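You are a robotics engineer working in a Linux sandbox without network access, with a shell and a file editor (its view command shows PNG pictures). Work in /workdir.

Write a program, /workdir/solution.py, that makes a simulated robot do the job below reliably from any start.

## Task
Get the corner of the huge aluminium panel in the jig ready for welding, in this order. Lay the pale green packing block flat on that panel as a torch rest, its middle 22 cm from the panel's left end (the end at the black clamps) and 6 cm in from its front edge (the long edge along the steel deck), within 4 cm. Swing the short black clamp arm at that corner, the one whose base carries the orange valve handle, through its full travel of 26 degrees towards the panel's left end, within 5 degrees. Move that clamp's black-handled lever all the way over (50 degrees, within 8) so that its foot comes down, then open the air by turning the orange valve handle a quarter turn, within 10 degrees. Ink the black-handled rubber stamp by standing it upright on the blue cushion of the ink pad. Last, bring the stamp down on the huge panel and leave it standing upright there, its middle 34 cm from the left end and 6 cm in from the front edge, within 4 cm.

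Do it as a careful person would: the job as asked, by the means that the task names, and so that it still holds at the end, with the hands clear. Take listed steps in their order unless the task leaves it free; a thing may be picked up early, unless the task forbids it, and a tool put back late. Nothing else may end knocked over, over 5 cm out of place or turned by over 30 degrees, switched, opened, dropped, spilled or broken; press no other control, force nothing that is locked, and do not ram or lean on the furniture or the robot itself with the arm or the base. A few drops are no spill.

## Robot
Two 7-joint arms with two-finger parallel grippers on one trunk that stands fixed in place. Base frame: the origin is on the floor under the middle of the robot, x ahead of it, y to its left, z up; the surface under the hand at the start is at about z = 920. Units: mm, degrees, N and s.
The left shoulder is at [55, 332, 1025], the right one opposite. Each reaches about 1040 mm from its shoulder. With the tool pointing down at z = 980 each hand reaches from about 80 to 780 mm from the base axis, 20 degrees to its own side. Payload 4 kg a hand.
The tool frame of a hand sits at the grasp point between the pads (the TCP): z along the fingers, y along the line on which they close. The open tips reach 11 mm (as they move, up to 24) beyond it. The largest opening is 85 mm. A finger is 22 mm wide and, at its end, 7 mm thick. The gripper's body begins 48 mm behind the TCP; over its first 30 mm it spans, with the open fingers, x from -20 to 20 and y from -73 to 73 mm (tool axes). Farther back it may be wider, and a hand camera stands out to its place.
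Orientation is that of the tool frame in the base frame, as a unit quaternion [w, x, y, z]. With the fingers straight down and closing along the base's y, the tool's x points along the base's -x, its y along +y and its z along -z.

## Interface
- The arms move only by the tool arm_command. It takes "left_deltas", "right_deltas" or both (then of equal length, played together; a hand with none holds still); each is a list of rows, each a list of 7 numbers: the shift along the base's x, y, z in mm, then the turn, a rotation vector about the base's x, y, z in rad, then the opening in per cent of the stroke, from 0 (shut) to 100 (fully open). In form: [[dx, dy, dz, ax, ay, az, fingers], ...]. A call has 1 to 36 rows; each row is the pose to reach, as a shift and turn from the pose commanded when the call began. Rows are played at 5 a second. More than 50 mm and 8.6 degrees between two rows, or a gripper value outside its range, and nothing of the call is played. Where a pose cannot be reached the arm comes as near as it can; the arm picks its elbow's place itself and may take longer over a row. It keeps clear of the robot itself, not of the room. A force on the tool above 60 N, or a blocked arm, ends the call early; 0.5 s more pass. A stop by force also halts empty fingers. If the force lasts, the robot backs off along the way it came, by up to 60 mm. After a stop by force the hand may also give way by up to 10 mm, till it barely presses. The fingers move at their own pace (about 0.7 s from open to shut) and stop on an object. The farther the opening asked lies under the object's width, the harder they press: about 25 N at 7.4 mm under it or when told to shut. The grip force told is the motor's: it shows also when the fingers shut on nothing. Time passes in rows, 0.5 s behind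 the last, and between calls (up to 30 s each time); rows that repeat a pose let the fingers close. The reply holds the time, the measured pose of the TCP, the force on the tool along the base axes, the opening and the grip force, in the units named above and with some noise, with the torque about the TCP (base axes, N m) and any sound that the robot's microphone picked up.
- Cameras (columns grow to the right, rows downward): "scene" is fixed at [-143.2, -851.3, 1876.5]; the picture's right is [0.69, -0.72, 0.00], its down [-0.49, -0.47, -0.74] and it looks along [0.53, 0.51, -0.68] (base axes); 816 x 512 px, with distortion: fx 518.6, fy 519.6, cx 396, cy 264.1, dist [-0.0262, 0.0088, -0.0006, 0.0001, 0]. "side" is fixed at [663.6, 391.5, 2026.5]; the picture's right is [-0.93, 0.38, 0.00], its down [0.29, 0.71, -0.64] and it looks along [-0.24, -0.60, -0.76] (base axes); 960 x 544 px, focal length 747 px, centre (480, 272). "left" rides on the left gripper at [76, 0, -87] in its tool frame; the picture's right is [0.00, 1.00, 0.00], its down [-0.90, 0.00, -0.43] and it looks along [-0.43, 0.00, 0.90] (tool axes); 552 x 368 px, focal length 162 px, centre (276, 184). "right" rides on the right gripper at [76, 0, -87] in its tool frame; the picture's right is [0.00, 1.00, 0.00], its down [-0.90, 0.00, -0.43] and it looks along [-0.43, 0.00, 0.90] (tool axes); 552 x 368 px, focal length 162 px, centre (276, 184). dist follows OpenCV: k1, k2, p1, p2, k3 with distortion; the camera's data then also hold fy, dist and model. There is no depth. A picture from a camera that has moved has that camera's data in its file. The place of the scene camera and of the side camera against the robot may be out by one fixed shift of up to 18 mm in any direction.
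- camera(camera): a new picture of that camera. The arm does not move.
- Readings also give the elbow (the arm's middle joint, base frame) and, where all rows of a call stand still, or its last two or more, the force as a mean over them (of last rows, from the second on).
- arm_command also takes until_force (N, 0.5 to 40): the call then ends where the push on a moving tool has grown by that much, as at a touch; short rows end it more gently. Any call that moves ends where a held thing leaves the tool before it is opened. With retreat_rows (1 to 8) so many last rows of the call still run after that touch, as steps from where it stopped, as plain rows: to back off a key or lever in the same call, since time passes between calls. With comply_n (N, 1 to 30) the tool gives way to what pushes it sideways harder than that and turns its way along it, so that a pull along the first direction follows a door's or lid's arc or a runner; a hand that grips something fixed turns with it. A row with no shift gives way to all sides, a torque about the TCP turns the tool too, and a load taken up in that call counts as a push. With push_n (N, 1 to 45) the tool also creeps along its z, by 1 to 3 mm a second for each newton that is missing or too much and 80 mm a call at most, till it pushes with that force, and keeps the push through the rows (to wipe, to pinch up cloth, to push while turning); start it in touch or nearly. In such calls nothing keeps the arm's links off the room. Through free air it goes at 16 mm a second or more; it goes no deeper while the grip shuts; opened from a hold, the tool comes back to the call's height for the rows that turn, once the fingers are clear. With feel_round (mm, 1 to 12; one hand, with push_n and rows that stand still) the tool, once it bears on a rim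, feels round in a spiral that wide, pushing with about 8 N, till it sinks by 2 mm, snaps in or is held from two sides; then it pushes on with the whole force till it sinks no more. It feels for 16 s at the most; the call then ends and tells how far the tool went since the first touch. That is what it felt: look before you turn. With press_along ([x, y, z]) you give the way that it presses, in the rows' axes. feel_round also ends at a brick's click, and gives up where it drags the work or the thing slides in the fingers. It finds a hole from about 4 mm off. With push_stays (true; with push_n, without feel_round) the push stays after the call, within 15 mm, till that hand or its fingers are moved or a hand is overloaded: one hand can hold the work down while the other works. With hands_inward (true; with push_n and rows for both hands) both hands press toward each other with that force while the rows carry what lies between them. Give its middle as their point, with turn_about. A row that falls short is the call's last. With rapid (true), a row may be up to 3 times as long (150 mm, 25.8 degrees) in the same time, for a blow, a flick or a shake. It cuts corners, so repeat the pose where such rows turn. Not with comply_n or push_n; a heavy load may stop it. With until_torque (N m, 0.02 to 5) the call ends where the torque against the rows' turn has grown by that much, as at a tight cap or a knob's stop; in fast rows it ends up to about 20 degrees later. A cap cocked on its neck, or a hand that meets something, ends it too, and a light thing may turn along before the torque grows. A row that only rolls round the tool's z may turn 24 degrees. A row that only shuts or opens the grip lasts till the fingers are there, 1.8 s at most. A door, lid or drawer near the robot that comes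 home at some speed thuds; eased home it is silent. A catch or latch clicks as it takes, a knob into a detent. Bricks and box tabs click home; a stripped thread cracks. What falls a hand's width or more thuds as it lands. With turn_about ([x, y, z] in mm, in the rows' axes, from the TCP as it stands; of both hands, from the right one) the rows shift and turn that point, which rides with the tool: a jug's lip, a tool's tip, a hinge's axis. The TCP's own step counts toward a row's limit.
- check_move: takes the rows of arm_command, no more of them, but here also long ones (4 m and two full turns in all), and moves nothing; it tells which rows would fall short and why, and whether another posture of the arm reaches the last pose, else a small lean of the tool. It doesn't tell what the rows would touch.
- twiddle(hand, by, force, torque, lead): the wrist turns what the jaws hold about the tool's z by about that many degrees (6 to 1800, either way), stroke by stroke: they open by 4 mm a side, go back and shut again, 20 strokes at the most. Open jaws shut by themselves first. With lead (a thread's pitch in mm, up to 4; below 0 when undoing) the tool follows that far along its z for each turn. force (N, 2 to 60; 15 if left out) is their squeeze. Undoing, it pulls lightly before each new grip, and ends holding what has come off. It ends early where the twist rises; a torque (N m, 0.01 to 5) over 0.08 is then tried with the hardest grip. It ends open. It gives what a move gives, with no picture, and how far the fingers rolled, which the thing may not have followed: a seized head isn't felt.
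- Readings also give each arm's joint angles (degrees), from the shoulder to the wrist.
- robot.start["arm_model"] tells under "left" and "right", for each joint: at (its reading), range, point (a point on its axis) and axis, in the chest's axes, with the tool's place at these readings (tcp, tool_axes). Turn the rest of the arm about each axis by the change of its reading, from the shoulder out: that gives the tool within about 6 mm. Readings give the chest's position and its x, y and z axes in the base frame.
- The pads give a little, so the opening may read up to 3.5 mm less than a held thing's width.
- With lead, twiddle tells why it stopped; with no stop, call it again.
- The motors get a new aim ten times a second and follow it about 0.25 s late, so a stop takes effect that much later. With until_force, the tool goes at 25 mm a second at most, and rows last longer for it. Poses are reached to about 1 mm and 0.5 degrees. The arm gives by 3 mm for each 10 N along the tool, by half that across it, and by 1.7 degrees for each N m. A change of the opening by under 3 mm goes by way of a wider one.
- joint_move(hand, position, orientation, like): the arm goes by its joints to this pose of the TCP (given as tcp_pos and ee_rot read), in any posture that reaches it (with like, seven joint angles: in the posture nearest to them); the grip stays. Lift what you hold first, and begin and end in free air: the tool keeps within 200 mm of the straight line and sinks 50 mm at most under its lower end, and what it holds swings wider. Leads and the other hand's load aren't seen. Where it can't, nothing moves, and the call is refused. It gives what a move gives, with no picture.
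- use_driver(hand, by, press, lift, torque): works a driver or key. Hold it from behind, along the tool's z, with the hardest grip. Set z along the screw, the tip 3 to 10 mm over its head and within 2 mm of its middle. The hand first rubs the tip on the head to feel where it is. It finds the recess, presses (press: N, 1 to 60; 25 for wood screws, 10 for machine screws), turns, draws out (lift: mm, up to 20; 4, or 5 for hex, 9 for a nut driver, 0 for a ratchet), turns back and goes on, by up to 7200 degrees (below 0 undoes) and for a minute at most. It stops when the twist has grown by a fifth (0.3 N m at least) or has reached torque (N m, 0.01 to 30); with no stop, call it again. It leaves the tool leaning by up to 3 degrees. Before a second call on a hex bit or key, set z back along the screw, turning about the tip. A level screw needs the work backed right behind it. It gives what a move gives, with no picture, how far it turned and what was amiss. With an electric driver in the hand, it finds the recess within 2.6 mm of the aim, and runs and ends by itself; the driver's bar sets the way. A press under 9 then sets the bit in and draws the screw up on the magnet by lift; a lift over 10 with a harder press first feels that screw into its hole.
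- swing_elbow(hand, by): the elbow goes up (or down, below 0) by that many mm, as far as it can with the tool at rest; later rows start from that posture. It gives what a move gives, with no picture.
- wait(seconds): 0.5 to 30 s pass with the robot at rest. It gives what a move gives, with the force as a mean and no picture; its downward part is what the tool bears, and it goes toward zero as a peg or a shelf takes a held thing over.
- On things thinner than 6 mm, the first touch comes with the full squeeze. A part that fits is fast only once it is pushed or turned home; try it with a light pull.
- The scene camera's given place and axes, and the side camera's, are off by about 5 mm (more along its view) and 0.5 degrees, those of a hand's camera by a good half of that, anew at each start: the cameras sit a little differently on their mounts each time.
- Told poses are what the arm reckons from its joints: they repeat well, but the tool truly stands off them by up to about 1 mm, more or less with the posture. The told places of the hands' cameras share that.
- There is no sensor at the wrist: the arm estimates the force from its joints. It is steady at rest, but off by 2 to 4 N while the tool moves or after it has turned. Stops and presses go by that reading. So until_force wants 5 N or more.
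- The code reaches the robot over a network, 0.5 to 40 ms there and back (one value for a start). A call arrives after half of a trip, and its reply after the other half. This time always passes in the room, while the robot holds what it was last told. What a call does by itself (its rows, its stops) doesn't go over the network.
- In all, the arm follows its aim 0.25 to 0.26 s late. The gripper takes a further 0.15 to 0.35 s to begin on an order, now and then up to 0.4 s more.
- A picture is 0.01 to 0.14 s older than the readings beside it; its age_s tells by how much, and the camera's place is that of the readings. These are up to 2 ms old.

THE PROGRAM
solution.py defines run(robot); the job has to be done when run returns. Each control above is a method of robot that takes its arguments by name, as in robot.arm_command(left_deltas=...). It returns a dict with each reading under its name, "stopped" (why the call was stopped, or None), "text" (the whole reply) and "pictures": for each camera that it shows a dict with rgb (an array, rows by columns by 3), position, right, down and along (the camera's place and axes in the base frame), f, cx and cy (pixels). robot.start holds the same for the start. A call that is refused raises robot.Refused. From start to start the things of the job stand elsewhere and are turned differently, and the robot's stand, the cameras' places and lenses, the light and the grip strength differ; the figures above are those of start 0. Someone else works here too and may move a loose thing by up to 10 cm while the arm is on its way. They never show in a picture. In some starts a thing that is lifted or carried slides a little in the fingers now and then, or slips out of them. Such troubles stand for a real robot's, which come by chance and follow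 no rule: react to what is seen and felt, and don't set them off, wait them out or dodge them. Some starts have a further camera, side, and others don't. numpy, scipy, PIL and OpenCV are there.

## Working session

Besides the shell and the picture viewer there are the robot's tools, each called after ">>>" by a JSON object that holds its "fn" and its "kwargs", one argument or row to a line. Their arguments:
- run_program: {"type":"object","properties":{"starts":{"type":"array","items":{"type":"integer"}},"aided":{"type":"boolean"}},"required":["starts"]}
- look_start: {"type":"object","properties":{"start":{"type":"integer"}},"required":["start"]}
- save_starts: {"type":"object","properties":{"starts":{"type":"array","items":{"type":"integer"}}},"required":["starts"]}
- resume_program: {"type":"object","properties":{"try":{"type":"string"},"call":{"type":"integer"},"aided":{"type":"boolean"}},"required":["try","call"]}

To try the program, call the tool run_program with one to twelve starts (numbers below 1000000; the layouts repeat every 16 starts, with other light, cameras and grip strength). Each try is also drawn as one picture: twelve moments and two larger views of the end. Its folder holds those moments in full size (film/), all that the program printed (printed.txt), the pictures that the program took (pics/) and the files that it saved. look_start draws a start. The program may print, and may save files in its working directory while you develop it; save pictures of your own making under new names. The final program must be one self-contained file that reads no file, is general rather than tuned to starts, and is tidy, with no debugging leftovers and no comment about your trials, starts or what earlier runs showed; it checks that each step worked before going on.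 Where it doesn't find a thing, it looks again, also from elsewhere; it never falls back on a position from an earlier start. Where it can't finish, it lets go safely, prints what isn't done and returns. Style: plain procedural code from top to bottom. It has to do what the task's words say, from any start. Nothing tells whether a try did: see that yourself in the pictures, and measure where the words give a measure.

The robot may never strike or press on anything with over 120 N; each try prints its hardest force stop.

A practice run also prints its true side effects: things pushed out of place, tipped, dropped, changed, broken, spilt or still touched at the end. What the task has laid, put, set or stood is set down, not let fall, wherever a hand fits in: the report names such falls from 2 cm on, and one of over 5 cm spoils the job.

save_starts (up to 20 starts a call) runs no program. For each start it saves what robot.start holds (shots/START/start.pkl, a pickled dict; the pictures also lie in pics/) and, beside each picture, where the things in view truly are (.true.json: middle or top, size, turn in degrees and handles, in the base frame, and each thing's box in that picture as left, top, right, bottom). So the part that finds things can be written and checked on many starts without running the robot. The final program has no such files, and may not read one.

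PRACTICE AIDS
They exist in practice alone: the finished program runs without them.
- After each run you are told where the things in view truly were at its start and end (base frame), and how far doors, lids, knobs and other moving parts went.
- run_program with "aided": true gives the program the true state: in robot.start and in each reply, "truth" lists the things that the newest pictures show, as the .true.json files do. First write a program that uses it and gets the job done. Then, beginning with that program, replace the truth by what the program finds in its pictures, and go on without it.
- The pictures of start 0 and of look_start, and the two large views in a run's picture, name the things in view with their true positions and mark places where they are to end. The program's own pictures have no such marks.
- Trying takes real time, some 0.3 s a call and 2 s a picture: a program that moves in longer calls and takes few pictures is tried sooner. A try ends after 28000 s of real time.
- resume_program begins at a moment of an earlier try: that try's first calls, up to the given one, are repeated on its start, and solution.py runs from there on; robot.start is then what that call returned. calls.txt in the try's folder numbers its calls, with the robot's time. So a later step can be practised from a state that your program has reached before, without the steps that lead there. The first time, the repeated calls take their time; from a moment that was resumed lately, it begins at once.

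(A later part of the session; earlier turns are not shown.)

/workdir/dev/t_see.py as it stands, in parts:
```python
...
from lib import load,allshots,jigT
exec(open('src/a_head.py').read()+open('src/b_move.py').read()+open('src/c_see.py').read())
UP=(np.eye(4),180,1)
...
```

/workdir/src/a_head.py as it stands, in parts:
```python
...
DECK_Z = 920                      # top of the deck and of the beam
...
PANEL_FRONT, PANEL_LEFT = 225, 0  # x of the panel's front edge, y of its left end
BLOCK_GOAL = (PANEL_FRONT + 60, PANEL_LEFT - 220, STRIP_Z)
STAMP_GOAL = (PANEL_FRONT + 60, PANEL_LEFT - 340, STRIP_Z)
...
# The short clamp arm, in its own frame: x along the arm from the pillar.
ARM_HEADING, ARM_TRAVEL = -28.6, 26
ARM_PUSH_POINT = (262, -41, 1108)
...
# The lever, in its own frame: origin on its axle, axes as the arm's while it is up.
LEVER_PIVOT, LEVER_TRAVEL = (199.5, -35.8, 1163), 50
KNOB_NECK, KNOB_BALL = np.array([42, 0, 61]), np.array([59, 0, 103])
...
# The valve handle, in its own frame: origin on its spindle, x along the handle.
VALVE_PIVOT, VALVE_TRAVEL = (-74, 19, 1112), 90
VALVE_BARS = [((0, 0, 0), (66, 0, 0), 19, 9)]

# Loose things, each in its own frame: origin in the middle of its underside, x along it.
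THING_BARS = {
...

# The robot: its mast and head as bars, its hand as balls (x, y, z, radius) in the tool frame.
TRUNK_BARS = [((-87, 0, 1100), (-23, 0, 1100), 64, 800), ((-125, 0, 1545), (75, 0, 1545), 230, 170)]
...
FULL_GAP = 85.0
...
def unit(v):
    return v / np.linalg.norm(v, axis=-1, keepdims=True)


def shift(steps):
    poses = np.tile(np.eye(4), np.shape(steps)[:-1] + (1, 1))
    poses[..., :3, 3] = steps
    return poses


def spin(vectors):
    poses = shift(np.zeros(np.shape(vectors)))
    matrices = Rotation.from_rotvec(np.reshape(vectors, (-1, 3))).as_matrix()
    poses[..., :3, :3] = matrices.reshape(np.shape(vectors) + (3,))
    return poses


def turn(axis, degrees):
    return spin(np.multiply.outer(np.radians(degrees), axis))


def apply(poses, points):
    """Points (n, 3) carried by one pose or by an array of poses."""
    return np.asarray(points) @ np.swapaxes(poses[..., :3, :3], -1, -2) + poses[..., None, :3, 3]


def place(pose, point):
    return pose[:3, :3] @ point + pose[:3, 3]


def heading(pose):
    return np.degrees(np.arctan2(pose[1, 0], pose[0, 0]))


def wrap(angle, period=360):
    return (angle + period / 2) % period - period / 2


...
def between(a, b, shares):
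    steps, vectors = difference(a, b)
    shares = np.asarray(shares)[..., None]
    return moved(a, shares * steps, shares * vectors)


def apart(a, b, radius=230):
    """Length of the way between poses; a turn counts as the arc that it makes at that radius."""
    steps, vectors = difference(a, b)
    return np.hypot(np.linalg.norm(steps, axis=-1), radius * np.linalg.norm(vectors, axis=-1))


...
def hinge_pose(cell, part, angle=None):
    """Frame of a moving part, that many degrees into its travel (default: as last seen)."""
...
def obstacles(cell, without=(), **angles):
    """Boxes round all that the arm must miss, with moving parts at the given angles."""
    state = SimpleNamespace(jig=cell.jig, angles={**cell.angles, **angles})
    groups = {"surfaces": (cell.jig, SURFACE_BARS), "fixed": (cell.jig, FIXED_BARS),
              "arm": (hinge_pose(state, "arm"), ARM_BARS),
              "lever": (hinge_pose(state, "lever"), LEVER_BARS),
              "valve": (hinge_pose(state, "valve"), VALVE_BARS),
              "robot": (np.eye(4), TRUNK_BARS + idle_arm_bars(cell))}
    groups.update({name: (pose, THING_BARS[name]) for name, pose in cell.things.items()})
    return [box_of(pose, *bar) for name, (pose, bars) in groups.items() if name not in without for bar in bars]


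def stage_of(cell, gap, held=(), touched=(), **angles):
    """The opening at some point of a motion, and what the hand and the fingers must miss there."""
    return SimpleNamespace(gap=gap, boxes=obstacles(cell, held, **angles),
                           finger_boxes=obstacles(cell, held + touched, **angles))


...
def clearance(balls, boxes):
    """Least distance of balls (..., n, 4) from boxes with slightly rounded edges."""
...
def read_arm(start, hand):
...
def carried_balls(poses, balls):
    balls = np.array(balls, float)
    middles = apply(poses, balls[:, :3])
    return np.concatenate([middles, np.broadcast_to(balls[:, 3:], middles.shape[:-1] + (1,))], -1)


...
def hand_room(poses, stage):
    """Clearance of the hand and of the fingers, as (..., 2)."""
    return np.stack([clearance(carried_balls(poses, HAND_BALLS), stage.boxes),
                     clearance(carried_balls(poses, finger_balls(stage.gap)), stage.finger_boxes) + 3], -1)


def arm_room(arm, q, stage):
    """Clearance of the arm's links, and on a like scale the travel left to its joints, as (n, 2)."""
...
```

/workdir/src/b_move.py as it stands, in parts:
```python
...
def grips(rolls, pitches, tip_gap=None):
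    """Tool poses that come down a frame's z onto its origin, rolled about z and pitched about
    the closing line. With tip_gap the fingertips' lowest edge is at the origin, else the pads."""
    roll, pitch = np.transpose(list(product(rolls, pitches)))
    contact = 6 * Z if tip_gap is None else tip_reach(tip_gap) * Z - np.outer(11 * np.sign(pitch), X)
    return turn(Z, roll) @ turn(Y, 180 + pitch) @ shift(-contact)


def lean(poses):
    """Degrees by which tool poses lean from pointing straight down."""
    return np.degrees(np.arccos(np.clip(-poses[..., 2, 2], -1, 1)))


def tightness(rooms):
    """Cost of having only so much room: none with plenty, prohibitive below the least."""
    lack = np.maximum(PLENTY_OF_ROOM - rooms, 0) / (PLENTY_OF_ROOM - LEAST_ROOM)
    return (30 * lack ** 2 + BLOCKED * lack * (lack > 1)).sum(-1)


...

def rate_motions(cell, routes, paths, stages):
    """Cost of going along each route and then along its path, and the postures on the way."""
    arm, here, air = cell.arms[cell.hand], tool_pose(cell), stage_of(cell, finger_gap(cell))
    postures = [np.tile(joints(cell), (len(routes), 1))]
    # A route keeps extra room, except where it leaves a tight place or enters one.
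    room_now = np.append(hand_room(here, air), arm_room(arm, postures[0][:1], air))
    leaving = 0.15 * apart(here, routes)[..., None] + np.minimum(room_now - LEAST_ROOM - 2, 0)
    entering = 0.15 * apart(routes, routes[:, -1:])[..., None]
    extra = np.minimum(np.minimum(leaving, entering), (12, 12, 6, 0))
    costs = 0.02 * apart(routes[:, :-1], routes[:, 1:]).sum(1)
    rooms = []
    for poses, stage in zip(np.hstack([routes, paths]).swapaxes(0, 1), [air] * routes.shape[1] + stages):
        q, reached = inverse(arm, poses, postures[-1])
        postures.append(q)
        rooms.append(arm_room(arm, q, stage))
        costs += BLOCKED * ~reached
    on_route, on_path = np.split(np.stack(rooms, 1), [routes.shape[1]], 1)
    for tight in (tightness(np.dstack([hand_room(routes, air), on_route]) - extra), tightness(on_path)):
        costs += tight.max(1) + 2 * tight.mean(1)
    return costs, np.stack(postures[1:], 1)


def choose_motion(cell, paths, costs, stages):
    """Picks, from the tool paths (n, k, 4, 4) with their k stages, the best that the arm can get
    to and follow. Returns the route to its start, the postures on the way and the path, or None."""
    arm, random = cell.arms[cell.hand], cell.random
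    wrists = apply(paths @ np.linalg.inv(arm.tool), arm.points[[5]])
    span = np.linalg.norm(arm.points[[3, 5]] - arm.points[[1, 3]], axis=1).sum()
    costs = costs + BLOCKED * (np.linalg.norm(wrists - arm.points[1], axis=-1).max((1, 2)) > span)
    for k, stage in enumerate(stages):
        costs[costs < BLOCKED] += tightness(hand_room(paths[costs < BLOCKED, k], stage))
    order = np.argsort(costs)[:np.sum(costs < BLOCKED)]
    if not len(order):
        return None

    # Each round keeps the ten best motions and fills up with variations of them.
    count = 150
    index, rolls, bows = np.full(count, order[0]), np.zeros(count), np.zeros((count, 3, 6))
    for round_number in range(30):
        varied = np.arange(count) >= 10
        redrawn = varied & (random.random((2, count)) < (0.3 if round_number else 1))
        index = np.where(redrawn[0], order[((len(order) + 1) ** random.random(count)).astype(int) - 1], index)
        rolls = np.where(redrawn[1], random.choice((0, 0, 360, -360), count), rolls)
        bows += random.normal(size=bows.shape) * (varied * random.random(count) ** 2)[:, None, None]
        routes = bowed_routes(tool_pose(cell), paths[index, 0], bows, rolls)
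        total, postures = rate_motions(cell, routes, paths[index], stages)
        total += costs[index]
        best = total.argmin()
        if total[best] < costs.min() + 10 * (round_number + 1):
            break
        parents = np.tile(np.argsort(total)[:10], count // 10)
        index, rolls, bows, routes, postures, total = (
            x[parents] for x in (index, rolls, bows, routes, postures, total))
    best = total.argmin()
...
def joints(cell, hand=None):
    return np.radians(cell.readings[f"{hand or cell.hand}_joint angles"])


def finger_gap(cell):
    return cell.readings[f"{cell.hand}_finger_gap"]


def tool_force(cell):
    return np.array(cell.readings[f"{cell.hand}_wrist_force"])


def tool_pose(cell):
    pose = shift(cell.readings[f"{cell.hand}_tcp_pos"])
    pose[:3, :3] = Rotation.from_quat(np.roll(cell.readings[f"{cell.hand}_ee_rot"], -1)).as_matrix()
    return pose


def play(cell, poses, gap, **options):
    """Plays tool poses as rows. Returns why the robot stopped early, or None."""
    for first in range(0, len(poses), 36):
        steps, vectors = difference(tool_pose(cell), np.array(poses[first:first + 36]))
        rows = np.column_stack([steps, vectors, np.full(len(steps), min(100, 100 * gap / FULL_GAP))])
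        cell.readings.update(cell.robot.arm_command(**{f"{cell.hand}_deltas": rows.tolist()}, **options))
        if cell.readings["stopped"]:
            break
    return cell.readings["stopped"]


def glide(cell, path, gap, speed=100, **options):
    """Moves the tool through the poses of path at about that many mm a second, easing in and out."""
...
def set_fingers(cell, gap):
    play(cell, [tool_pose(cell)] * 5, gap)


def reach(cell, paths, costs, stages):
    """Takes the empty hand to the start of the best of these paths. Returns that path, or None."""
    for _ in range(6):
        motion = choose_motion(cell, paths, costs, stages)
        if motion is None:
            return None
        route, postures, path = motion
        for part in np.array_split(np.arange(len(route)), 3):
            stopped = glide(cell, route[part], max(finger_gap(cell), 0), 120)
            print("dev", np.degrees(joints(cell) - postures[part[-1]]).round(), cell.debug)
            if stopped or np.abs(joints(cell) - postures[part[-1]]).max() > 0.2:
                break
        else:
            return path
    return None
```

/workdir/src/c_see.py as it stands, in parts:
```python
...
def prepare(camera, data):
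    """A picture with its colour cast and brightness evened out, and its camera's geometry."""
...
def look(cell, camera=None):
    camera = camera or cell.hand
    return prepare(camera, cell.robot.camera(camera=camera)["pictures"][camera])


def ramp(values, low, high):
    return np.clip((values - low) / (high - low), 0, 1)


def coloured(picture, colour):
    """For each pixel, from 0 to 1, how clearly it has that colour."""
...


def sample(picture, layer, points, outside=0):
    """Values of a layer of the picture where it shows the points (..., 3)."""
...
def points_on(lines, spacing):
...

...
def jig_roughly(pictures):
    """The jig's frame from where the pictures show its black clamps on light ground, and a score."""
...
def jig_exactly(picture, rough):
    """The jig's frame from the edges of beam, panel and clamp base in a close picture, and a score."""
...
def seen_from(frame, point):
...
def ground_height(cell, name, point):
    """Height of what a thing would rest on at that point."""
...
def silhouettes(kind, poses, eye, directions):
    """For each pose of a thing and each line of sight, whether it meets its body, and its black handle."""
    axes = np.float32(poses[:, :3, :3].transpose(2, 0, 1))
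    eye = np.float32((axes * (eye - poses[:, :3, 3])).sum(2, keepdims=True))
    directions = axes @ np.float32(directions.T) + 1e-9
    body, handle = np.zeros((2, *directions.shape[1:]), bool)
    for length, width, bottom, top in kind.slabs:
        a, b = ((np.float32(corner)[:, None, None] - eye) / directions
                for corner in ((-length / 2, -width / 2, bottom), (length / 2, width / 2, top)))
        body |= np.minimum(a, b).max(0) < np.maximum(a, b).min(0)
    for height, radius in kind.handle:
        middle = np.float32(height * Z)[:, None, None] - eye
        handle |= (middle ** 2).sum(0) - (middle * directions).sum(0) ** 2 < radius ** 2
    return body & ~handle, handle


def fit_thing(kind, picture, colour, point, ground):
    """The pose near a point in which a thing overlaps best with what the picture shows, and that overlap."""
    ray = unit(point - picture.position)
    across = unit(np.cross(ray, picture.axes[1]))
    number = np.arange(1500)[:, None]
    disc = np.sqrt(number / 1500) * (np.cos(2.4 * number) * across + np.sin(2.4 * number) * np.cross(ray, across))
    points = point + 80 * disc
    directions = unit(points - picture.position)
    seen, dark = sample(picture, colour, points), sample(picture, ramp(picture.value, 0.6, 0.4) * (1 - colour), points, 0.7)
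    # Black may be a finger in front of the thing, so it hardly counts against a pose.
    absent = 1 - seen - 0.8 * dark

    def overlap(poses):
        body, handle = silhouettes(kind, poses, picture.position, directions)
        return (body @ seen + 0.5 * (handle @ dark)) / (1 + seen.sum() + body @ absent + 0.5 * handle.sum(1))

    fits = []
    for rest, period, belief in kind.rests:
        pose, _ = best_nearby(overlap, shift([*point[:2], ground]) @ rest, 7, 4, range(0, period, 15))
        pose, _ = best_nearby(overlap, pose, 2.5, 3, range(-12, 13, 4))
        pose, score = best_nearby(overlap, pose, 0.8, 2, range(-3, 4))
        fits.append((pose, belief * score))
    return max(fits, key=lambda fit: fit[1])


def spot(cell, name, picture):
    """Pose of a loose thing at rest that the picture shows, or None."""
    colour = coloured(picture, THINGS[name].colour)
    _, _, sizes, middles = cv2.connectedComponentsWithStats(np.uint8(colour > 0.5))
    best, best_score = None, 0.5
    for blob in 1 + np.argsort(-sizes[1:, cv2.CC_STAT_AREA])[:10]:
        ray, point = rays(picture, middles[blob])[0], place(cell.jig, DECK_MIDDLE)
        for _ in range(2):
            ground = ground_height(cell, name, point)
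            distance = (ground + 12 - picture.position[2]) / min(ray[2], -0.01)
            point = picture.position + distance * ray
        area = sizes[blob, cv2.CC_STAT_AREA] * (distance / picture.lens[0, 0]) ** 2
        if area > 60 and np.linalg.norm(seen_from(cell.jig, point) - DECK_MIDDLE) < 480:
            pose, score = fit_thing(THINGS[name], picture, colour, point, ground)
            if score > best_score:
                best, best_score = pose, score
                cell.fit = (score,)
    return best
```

View /workdir/dev/c.png

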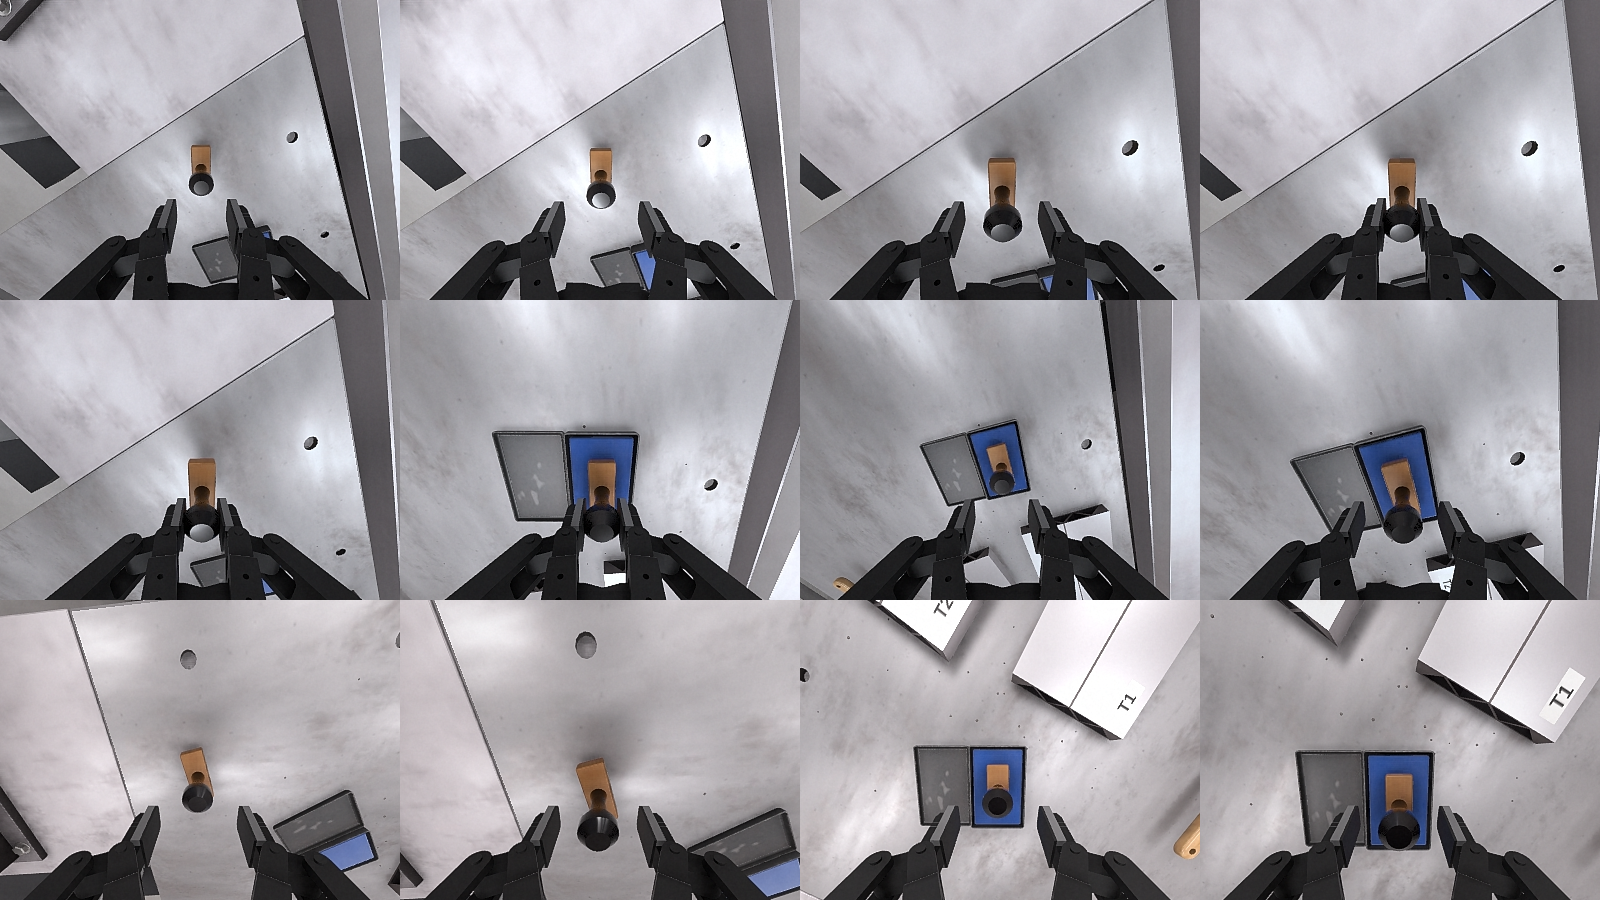

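```bash
cd /workdir && python3 - <<'EOF'
s=open('src/a_head.py').read()
a=s.index('# Loose things, each'); b=s.index('# The robot: its mast')
s=s[:a]+'''# How each moving part is worked: its travel and how far to feel for its end stop (degrees), the
# opening on the way to it and while moving it, the width of its handle, the push that it may take.
PARTS = {
    "arm": SimpleNamespace(travel=26, beyond=3, opening=0, gap=0, width=0, push=22),
    "lever": SimpleNamespace(travel=50, beyond=7, opening=50, gap=0, width=24, push=18),
    "valve": SimpleNamespace(travel=90, beyond=12, opening=42, gap=22, width=19, push=15),
}

# Loose things, each in its own frame: origin in the middle of its underside, x along it. The bars
# enclose it, the slabs (length, width, bottom, top) are its coloured body, the balls (height, radius)
# its black handle. A rest is a way to lie: (pose, degrees after which it looks alike, likelihood).
UPRIGHT = (np.eye(4), 180, 1.0)
TOPPLED = (np.array([(1, 0, 0, 0), (0, 0, -1, 0), (0, 1, 0, 14), (0, 0, 0, 1)]), 360, 0.9)
THINGS = {
    "pad": SimpleNamespace(
        colour="blue", bars=[((-55, 0, 8), (55, 0, 8), 216, 16)], slabs=[(102, 64, 12, 14)],
        balls=[], rests=[UPRIGHT]),
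    "block": SimpleNamespace(
        colour="green", bars=[((-36, 0, 8), (36, 0, 8), 40, 16)],
        slabs=[(71, 39, 0, 4), (68, 34, 4, 10), (65, 29, 10, 16)], balls=[], rests=[UPRIGHT]),
    "stamp": SimpleNamespace(
        colour="wood", bars=[((-31, 0, 11), (31, 0, 11), 28, 22), ((-17, 0, 50), (17, 0, 50), 34, 56)],
        slabs=[(61, 27, 3, 20)], balls=[(27, 7), (37, 7), (48, 9), (62, 14)], rests=[UPRIGHT, TOPPLED]),
}
STAMP_KNOB, CUSHION_TOP = 60, 14  # heights above the underside
# Hue, its spread and saturation.
COLOURS = {"green": (153, 25, 0.16), "wood": (28, 9, 0.45), "blue": (222, 12, 0.45), "orange": (12, 7, 0.6)}

'''+s[b:]
s=s.replace("ARM_HEADING, ARM_TRAVEL = -28.6, 26","ARM_HEADING = -28.6").replace("LEVER_PIVOT, LEVER_TRAVEL = (199.5, -35.8, 1163), 50","LEVER_PIVOT = (199.5, -35.8, 1163)").replace("VALVE_PIVOT, VALVE_TRAVEL = (-74, 19, 1112), 90","VALVE_PIVOT = (-74, 19, 1112)")
s=s.replace("BLOCK_GOAL =","DECK_MIDDLE = (0, -430, DECK_Z)   # of its part beside the clamp\nBLOCK_GOAL =")
open('src/a_head.py','w').write(s)

s=open('src/b_move.py').read()
s=s.replace('''    room_now = np.append(hand_room(here, air), arm_room(arm, postures[0][:1], air))
''','''    doubt = cell.doubt * np.array([1, 1, 0.6, 0])
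    room_now = np.append(hand_room(here, air), arm_room(arm, postures[0][:1], air)) - doubt
''').replace("    extra = np.minimum(np.minimum(leaving","    extra = doubt + np.minimum(np.minimum(leaving")
s=s.replace("    return costs, np.stack(postures[1:], 1)","    return costs + (postures[-1][:, ::2] ** 2).sum(1), np.stack(postures[1:], 1)")
s=s.replace('''            print("dev", np.degrees(joints(cell) - postures[part[-1]]).round(), cell.debug)\n''','')
s=s.replace("np.array_split(np.arange(len(route)), 3)","np.array_split(np.arange(len(route)), 1 + int(apart(route[:-1], route[1:]).sum() / 250))")
open('src/b_move.py','w').write(s)

s=open('src/c_see.py').read()
s=s.replace("kind.handle","kind.balls")
s=s.replace('''    seen, dark = sample(picture, colour, points), sample(picture, ramp(picture.value, 0.6, 0.4) * (1 - colour), points, 0.7)
    # Black may be a finger in front of the thing, so it hardly counts against a pose.
    absent = 1 - seen - 0.8 * dark
''','''    seen = sample(picture, colour, points)
    dark = sample(picture, ramp(picture.value, 0.6, 0.4), points, 0.7) * (1 - seen)
    # Black or wood may be a finger or the stamp in front of the thing, and hardly counts against a pose.
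    absent = (1 - seen) * (1 - 0.8 * np.maximum(dark, sample(picture, coloured(picture, "wood"), points)))
''')
s=s.replace('''def spot(cell, name, picture):
    """Pose of a loose thing at rest that the picture shows, or None."""''','''def spot(cell, name, picture, least=0.55):
    """Notes where the picture shows a loose thing at rest. Tells whether it shows it that clearly."""''').replace("best, best_score = None, 0.5\n","best, best_score = None, least\n")
s=s.replace('''                cell.fit = (score,)
    return best
''','''                cell.fit = score
    if best is not None:
        cell.things[name] = best
    return best is not None


def see(cell, name):
    """Looks for a thing with the hand's camera, and notes the others where they show clearly."""
    picture = look(cell)
    found = {other: spot(cell, other, picture, 0.55 if other == name else 0.78) for other in THINGS}
    return found[name]


def see_from_afar(cell, name):
    """Looks for a thing with the fixed cameras, which place it only roughly."""
    cameras = [camera for camera in ("scene", "side") if camera in cell.robot.start["pictures"]]
    return any(spot(cell, name, look(cell, camera)) for camera in cameras)


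def valve_angle(cell):
    """How far the orange handle is turned, as the hand's camera shows it, or None."""
    picture, angles = look(cell), np.arange(-20, 111)
    points = apply(hinge_pose(cell, "valve", angles), points_on([((25, y, 2), (58, y, 2)) for y in (-8, 0, 8)], 8))
    fits = sample(picture, coloured(picture, "orange"), points).mean(1)
    return angles[fits > 0.9 * fits.max()].mean() if fits.max() > 0.4 else None
''')
open('src/c_see.py','w').write(s)
EOF
cat > src/d_task.py <<'EOF'
# ---------------------------------------------------------------- finding

def hover(cell, point, height=340):
    """Takes the hand's camera over a point, with the wide side of its picture along the panel's edge."""
    views = grips(range(0, 360, 15), range(-45, 46, 15))
    costs = 0.4 * lean(views) + 0.3 * np.abs(wrap(heading(views), 180))
    poses = shift(point) @ turn(Z, heading(cell.jig)) @ views @ shift(-height * Z - CAMERA_MOUNT)
    return reach(cell, poses[:, None], costs, [stage_of(cell, finger_gap(cell))]) is not None


def find_jig(cell):
    """Locates the jig, first roughly, then from close by, and picks the hand that is nearer the deck."""
    pictures = [prepare(*item) for item in cell.robot.start["pictures"].items()]
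    for offset in ((0, 0, 0), (50, 30, 0), (-50, -40, 0), (80, -60, 0)):
        cell.jig, score = jig_roughly(pictures)
        if score > 0.6:
            point = place(cell.jig, np.add(DECK_MIDDLE, offset))
            cell.hand = "left" if point[1] > 0 else "right"
            for picture, name in product(pictures, THINGS):
                spot(cell, name, picture, 0.7)
            hover(cell, point)
            cell.jig, score = jig_exactly(look(cell), cell.jig)
            if score > 20:
                cell.doubt = 0
                return True
        pictures = [look(cell, camera) for camera in cell.robot.start["pictures"]]
    return False


def find(cell, name):
    """Locates a loose thing with the hand's camera, from other places if need be."""
    if see(cell, name):
        return True
    see_from_afar(cell, name)
    points = [cell.things[name][:3, 3]] if name in cell.things else []
    points += list(apply(cell.jig, np.add(DECK_MIDDLE, [(0, 0, 0), (-170, -100, 0), (220, 50, 0), (60, -150, 0)])))
    return any(hover(cell, point) and see(cell, name) for point in points)


# ---------------------------------------------------------------- carrying

def is_upright(pose):
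    return pose[2, 2] > 0.9


def goal_poses(cell, goal):
    """The poses in which a thing may end on the cushion (goal "pad") or at a point of the jig."""
    if goal == "pad":
        return cell.things["pad"] @ shift(CUSHION_TOP * Z) @ turn(Z, (0, 180))
    return cell.jig @ shift(goal) @ turn(Z, range(0, 360, 30))


def rests_at(cell, name, goal):
    offset = seen_from(goal_poses(cell, goal)[0], cell.things[name][:3, 3])
    askew = abs(wrap(heading(cell.things[name]) - heading(goal_poses(cell, goal)[0]), 180))
    if goal == "pad" and (askew > 20 or abs(offset[1]) > 10):
        return False
    return is_upright(cell.things[name]) and np.linalg.norm(offset) < 18


def ways_to_hold(name, pose):
    """Sets of tool poses in a thing's frame, the best set first, each with its width and opening."""
    if name == "block":
        return [(shift(1.5 * Z) @ grips((roll, roll + 180), range(-60, 61, 10), width), width, opening)
                for roll, width, opening in ((0, 40, 66), (0, 40, 52), (90, 72, FULL_GAP))]
    if is_upright(pose):
        return [(shift(STAMP_KNOB * Z) @ grips(range(0, 360, 15), range(-45, 46, 15)), 28, 60)]
    return [(shift(STAMP_KNOB * Z) @ grips((90, 270), (-70, -55, -40, 40, 55, 70)) @ shift(-10 * Z), 28, 55)]


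def carries(cell, name, start, goal):
    """Low ways (n, 13, 4, 4) for a thing from the pose start to its goal, and their costs."""
    ends = goal_poses(cell, goal)
    level = max(ends[0, 2, 3], ground_height(cell, name, start[:3, 3])) + 15
    lifted = shift((level - start[2, 3] + 14 * (1 - start[2, 2])) * Z) @ start
    body = [(x, 0, 10, 22) for x in (-18, 0, 18)]
    boxes, s = obstacles(cell, (name, "surfaces", "pad")), np.linspace(0, 1, 11)
    ways, costs = [], []
    for end, (swerve, rise) in product(ends, ((0, 0), (-70, 0), (70, 0), (-130, 0), (130, 0), (0, 60))):
        aside = unit(np.cross(Z, end[:3, 3] - start[:3, 3]) + 1e-6 * X)
        detour = np.outer(swerve * np.sin(np.pi * s), aside) + np.outer(rise * np.minimum(3 - 3 * s, 1), Z)
        way = shift(detour) @ between(lifted, shift((level - end[2, 3]) * Z) @ end, s)
        ways.append([start, *way, end])
        costs.append(0.1 * abs(wrap(heading(end) - heading(start))) + 0.08 * abs(swerve) + rise
                     + tightness(clearance(carried_balls(way[1:-1], body), boxes)))
    return np.array(ways), np.array(costs)


def stand_off(poses):
    return shift(25 * Z) @ poses @ shift(-45 * Z)


def carrying_paths(cell, name, start, goal, holds, width, opening):
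    """Tool paths that come in, hold a thing, take it to its goal and leave; their costs and stages."""
    ways, costs = carries(cell, name, start, goal)
    held = (ways[:, None] @ holds[:, None]).reshape(-1, *ways.shape[1:])
    paths = np.hstack([stand_off(held[:, :1]), held, stand_off(held[:, -1:])])
    before, during, after = (stage_of(cell, gap, (name,), ("surfaces",)) for gap in (opening, width, width + 16))
    return (paths, np.repeat(costs, len(holds)) + 0.8 * lean(held).mean(1),
            [before] * 2 + [during] * (held.shape[1] - 2) + [after] * 2)


def holds_width(cell, width):
    return -6 < finger_gap(cell) - width < 4


def pick_up(cell, name, goal):
    """Grips a thing in a way that also suits its goal. Returns the rest of the path, or None."""
    planned = cell.things[name]
    for holds, width, opening in ways_to_hold(name, planned):
        path = reach(cell, *carrying_paths(cell, name, planned, goal, holds, width, opening))
        if path is not None:
            break
    else:
        hover(cell, place(cell.jig, DECK_MIDDLE))
        return None
    if not see(cell, name) or strayed(cell.things[name], planned) > 12:
        return None
    pose = cell.things[name]
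    askew = wrap(heading(pose) - heading(planned), 180) if name == "block" else 0
    path[:3] = shift(pose[:3, 3]) @ turn(Z, askew) @ shift(-planned[:3, 3]) @ path[:3]
    # The thing may be moved at any time, so the camera checks on it on the way in.
    for target in between(path[0], path[1], (0.4, 0.7, 1)):
        glide(cell, [target], opening, until_force=10)
        if apart(tool_pose(cell), target, 0) > 5 or not see(cell, name) or strayed(cell.things[name], pose) > 10:
            break
    else:
        set_fingers(cell, 0)
        if holds_width(cell, width):
            cell.hold = np.linalg.inv(pose) @ tool_pose(cell)
            return path[1:]
        set_fingers(cell, opening)
    glide(cell, path[:1], opening, 60)
    return None


def strayed(pose, former):
    """How far a thing has moved, counting a turn by what it does to the thing's ends."""
    return apart(pose, former, 0) + 0.3 * abs(wrap(heading(pose) - heading(former), 180))


def carry(cell, name, goal, path):
    """Takes the held thing to just over its goal, after the pad if that has been moved meanwhile,
    else back. Returns the tool's pose for setting it down, or None if it has left the fingers."""
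    width, trail = finger_gap(cell), [path[0]]
    for _ in range(4):
        for poses, speed in ((path[1:2], 50), (path[2:-2], 90)):
            if glide(cell, poses, 0, speed) or not holds_width(cell, width):
                return None
        trail.extend(path[1:-2])
        if goal != "pad":
            return path[-2]
        former = cell.things["pad"]
        if spot(cell, "pad", look(cell)):
            if strayed(cell.things["pad"], former) < 12:
                return shift(cell.things["pad"][:3, 3] - former[:3, 3]) @ path[-2]
        elif not see_from_afar(cell, "pad"):
            break
        start = tool_pose(cell) @ np.linalg.inv(cell.hold)
        paths, costs, stages = carrying_paths(cell, name, start, goal, cell.hold[None], width, width)
        motion = choose_motion(cell, paths[:, 1:], costs, stages[1:], held=(name,))
        if motion is None:
            break
        path = motion[2]
    return None if glide(cell, trail[:0:-1], 0, 90) else trail[0]


def set_down(cell, pose):
    """Lowers what the hand may hold till it touches down at about that pose, lets go and draws back."""
    if finger_gap(cell) > 5:
        glide(cell, [shift((tool_pose(cell) - pose)[2, 3] * Z) @ pose], 0, 50)
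        glide(cell, [shift(-8 * Z) @ pose], 0, 12, until_force=6)
        if tool_pose(cell)[2, 3] > pose[2, 3] + 3:
            glide(cell, [shift(-8 * Z) @ pose], 0, 8, until_force=9)
        set_fingers(cell, finger_gap(cell) + 16)
    cell.hold = None
    glide(cell, [stand_off(tool_pose(cell))], finger_gap(cell), 60)


def put(cell, name, goal):
    """Moves a thing to its goal, and tells whether it is then seen resting there."""
    for _ in range(8):
        if (goal == "pad" and not find(cell, "pad")) or not find(cell, name):
            return False
        if rests_at(cell, name, goal):
            return True
        path = pick_up(cell, name, goal)
        if path is not None:
            pose = carry(cell, name, goal, path)
            set_down(cell, shift(-40 * Z) @ tool_pose(cell) if pose is None else pose)
    return False


# ---------------------------------------------------------------- clamp and valve

def hinge_paths(cell, part, angles):
    """Tool paths that come in, move a part through these angles and leave; their costs and stages."""
    if part == "arm":
        point, holds = ARM_PUSH_POINT, grips(range(0, 360, 15), range(-60, 61, 10), 0)
        costs, holds = 0.3 * lean(holds), turn(X, 90) @ holds[:, None]
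    elif part == "lever":
        point, holds = KNOB_BALL, turn(Y, 22) @ grips(range(0, 360, 15), range(-120, 121, 15))
        costs, holds = 0.1 * lean(holds), holds[:, None]
    else:
        # The fingers fork the handle loosely, leaning away from the pillar at first and upright at last.
        point, holds = (48, 0, 0), np.vstack(turn(X, [[0], [-10], [-20]]) @ grips((0, 180), range(-30, 31, 10)))
        righting = np.linspace(0, 1, len(angles))[:, None] * np.cross(Z, holds[:, None, :3, 2])
        costs, holds = 0.7 * lean(holds), spin(righting) @ holds[:, None] @ shift(-6 * Z)
    held = hinge_pose(cell, part, angles) @ shift(point) @ holds
    paths = np.hstack([held[:, :1] @ shift(-55 * Z), held, held[:, -1:] @ shift(-55 * Z)])
    kind = PARTS[part]
    gaps = [kind.opening] * 2 + [kind.width] * (len(angles) - 2) + [kind.opening] * 2
    return paths, costs, [stage_of(cell, gap, (), (part,), **{part: angle})
                          for gap, angle in zip(gaps, np.pad(angles, 1, "edge").clip(0, kind.travel))]


def stroke(cell, kind, poses, angles):
    """Follows the poses of a part's arc, giving way sideways, until it resists; the last stretch
    slowly. Returns the angle at which the hand then stands."""
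    give = np.zeros(3)
    for before, pose in zip(poses[:-2], poses[1:-1]):
        if glide(cell, [shift(give) @ pose], kind.gap, 25, until_force=kind.push):
            break
        along, force = unit((pose - before)[:3, 3]), tool_force(cell)
        sideways = force - (force @ along) * along
        give += 0.12 * sideways * (np.linalg.norm(sideways) > 7)
    else:
        glide(cell, [shift(give) @ poses[-1]], kind.gap, 7, until_force=12)
    fine = np.linspace(angles[0], angles[-1], 200)
    arc = np.column_stack([np.interp(fine, angles, poses[:, axis, 3]) for axis in range(3)])
    return fine[np.linalg.norm(arc + give - tool_pose(cell)[:3, 3], axis=1).argmin()]


def work(cell, part):
    """Moves the clamp arm, the lever or the valve handle to its end, and tells whether it stays there."""
    kind = PARTS[part]
    for _ in range(4):
        first, last = cell.angles[part] - 2 * (part == "arm"), kind.travel - kind.beyond
        angles = np.append(np.linspace(first, max(first + 1, last), 8), kind.travel + kind.beyond)
        path = reach(cell, *hinge_paths(cell, part, angles))
        if path is None:
            hover(cell, place(cell.jig, DECK_MIDDLE))
            continue
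        if not glide(cell, path[1:2], kind.opening, until_force=kind.push):
            set_fingers(cell, 0)
        gripped = holds_width(cell, kind.width)
        if gripped:
            set_fingers(cell, kind.gap)
            cell.angles[part] = stroke(cell, kind, path[1:-1], angles)
        set_fingers(cell, kind.opening)
        stays = gripped and still_there(cell, part)
        glide(cell, [tool_pose(cell) @ shift(-55 * Z)], kind.opening, 60)
        if part == "valve":
            seen = valve_angle(cell)
            stays, cell.angles[part] = seen is not None, cell.angles[part] if seen is None else seen
        if stays and cell.angles[part] > kind.travel - 0.7 * kind.beyond:
            cell.angles[part] = kind.travel
            return True
    return False


def still_there(cell, part):
    """Feels whether a part that has just been let go has stayed where the hand left it."""
    if part == "arm":
        end, push = tool_pose(cell), hinge_pose(cell, "arm")[:3, 1]
        glide(cell, [shift(-25 * push) @ end], 0, 50)
        touched = glide(cell, [shift(6 * push) @ end], 0, 10, until_force=8)
        return bool(touched) and apart(tool_pose(cell), end, 0) < 8
    set_fingers(cell, 0)
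    there = holds_width(cell, PARTS[part].width)
    set_fingers(cell, PARTS[part].opening)
    return there


# ---------------------------------------------------------------- the job

def check_and_withdraw(cell):
    """Draws the hand up and looks whether block and stamp are still in place."""
    middle = place(cell.jig, np.mean([BLOCK_GOAL, STAMP_GOAL], 0))
    hover(cell, middle)
    done = put(cell, "block", BLOCK_GOAL) and put(cell, "stamp", STAMP_GOAL)
    hover(cell, middle)
    return done


def run(robot):
    cell = SimpleNamespace(
        robot=robot, readings=dict(robot.start), random=np.random.default_rng(0), hand=None, hold=None,
        arms={hand: read_arm(robot.start, hand) for hand in ("left", "right")},
        jig=None, doubt=30, things={}, angles=dict.fromkeys(PARTS, 0))
    steps = [
        ("find the jig", find_jig, ()),
        ("lay the packing block on the panel", put, ("block", BLOCK_GOAL)),
        ("swing the short clamp arm", work, ("arm",)),
        ("move the clamp's lever over", work, ("lever",)),
        ("open the air valve", work, ("valve",)),
        ("ink the stamp", put, ("stamp", "pad")),
        ("stand the stamp on the panel", put, ("stamp", STAMP_GOAL)),
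        ("confirm that block and stamp are in place", check_and_withdraw, ()),
    ]
    for number, (label, step, arguments) in enumerate(steps):
        try:
            done = step(cell, *arguments)
        except robot.Refused as refusal:
            print("The robot refused a move:", refusal)
            done = False
        if not done:
            if cell.hold is not None:
                set_down(cell, shift(-100 * Z) @ tool_pose(cell))
            print("Not done:", "; ".join(label for label, _, _ in steps[number:]))
            return
        print("Done:", label)
EOF
python3 - <<'EOF'
s=open('/workdir/src/a_head.py').read()
s=s.replace('''def heading(pose):
    return np.degrees(np.arctan2(pose[1, 0], pose[0, 0]))''','''def heading(poses):
    return np.degrees(np.arctan2(poses[..., 1, 0], poses[..., 0, 0]))''')
open('/workdir/src/a_head.py','w').write(s)
s=open('/workdir/src/b_move.py').read()
s=s.replace("def rate_motions(cell, routes, paths, stages):","def rate_motions(cell, routes, air, paths, stages):").replace("arm, here, air = cell.arms[cell.hand], tool_pose(cell), stage_of(cell, finger_gap(cell))","arm, here = cell.arms[cell.hand], tool_pose(cell)")
s=s.replace("def choose_motion(cell, paths, costs, stages):","def choose_motion(cell, paths, costs, stages, held=()):").replace("    count = 150\n","    count, air = 150, stage_of(cell, finger_gap(cell), held)\n").replace("rate_motions(cell, routes, paths[index]","rate_motions(cell, routes, air, paths[index]")
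s=s.replace("        else:\n            return path\n","        else:\n            set_fingers(cell, stages[0].gap)\n            return path\n")
s=s.replace("min(100, 100 * gap / FULL_GAP)","np.clip(100 * gap / FULL_GAP, 0, 100)").replace("max(finger_gap(cell), 0), 120","finger_gap(cell), 120")
s=s.replace("    play(cell, [tool_pose(cell)] * 5, gap)","    if abs(finger_gap(cell) - gap) > 1:\n        play(cell, [tool_pose(cell)] * 5, gap)")
open('/workdir/src/b_move.py','w').write(s)
EOF
cat > dev/spy.py <<'EOF'


# ---- development wrapper
import time as _time
_log=open('log.txt','w',buffering=1)
def log(*a): print(*a,file=_log)
NAMES={'block':'packing block','stamp':'rubber stamp','pad':'ink pad top'}
class Spy:
    def __init__(s, robot):
        s.r=robot; s.start=robot.start; s.Refused=robot.Refused; s.truth={}; s.n=0; s.note(robot.start); s.t=_time.process_time()
    def note(s,r):
        for x in r.get('truth',[]): s.truth[x['name']+(' top' if 'top' in x else '')]=x
    def __getattr__(s,name):
        f=getattr(s.r,name)
        def g(**kw):
            cpu=_time.process_time()-s.t; s.n+=1
            try: r=f(**kw)
            except s.Refused as e:
                log('   #',s.n,name,'REFUSED',e); raise
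            s.note(r); h=kw.get('hand') or ('left' if 'left_deltas' in kw else 'right')
            o={k:v for k,v in kw.items() if k not in('left_deltas','right_deltas','position','orientation','like','hand')}
            rows=kw.get(h+'_deltas')
            if name=='camera': log('   #',s.n,'camera',kw['camera'])
            else:
                ex=[l[:110] for l in r['text'].split('\n') if not l.startswith(('left_','right_','chest','clock','right joints','left joints','stops so'))]
                log('   #',s.n,name[:5],len(rows) if rows else '',*o.values(),'t',r['clock'],'p',r.get(h+'_tcp_pos'),'F',r.get(h+'_wrist_force'),'gap',r.get(h+'_finger_gap'),'q',[int(v) for v in r.get(h+'_joint angles',[])],'cpu %.1f'%cpu if cpu>1 else '',*ex)
            s.t=_time.process_time()
            return r
        return g
def _wrap(name,after):
    f=globals()[name]
    def g(*a,**k):
        r=f(*a,**k); after(r,*a); return r
    globals()[name]=g
def _spot(r,cell,name,*a):
    t=SPY.truth.get(NAMES[name]); main=len(a)<2 or a[1]<0.6
    tt=t and (t.get('centre') or t.get('top'),t['yaw'],t.get('tilt'))
    if r:
        p=cell.things[name]; e=np.linalg.norm(p[:2,3]-tt[0][:2]) if t else 0
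        if main or e>7: log('spot',name,'' if main else 'aside',p[:3,3].round(),round(heading(p)),'up' if p[2,2]>.9 else 'LYING','fit %.2f'%cell.fit,'err %.0f'%e,'dyaw %.0f'%wrap(heading(p)-tt[1],180) if t else '',tt if t and(e>7 or tt[2]) else '')
    elif main: log('spot',name,'NOT SEEN',tt)
def _jig(r,*a):
    t=SPY.truth.get('front short clamp arm')
    log('jig',r[0][:2,3].round(1),'%.2f score %.1f'%(heading(r[0]),r[1]),'err',t and (r[0][:2,3]-t['pivot'][:2]).round(1))
_wrap('spot',_spot); _wrap('jig_roughly',_jig); _wrap('jig_exactly',_jig)
_wrap('choose_motion',lambda r,cell,paths,*a: log('plan',paths.shape[:2],'NONE' if r is None else 'lean %.0f'%lean(r[2][0]),getattr(cell,'debug','')))
for _n in('stroke','still_there','valve_angle','rests_at','put','work','hover'):
    _wrap(_n,lambda r,*a,_n=_n: log(_n,*[x for x in a if isinstance(x,str)],'->',r))
_run=run
def run(robot):
    global SPY
    SPY=Spy(robot)
    _run(SPY)
EOF
cat > dev/build.sh <<'EOF'
cd /workdir; cat src/a_head.py src/b_move.py src/c_see.py src/d_task.py $1 > solution.py; python3 -m py_compile solution.py; wc -l solution.py
EOF
sh dev/build.sh dev/spy.py
```

```text
1051 solution.py
```

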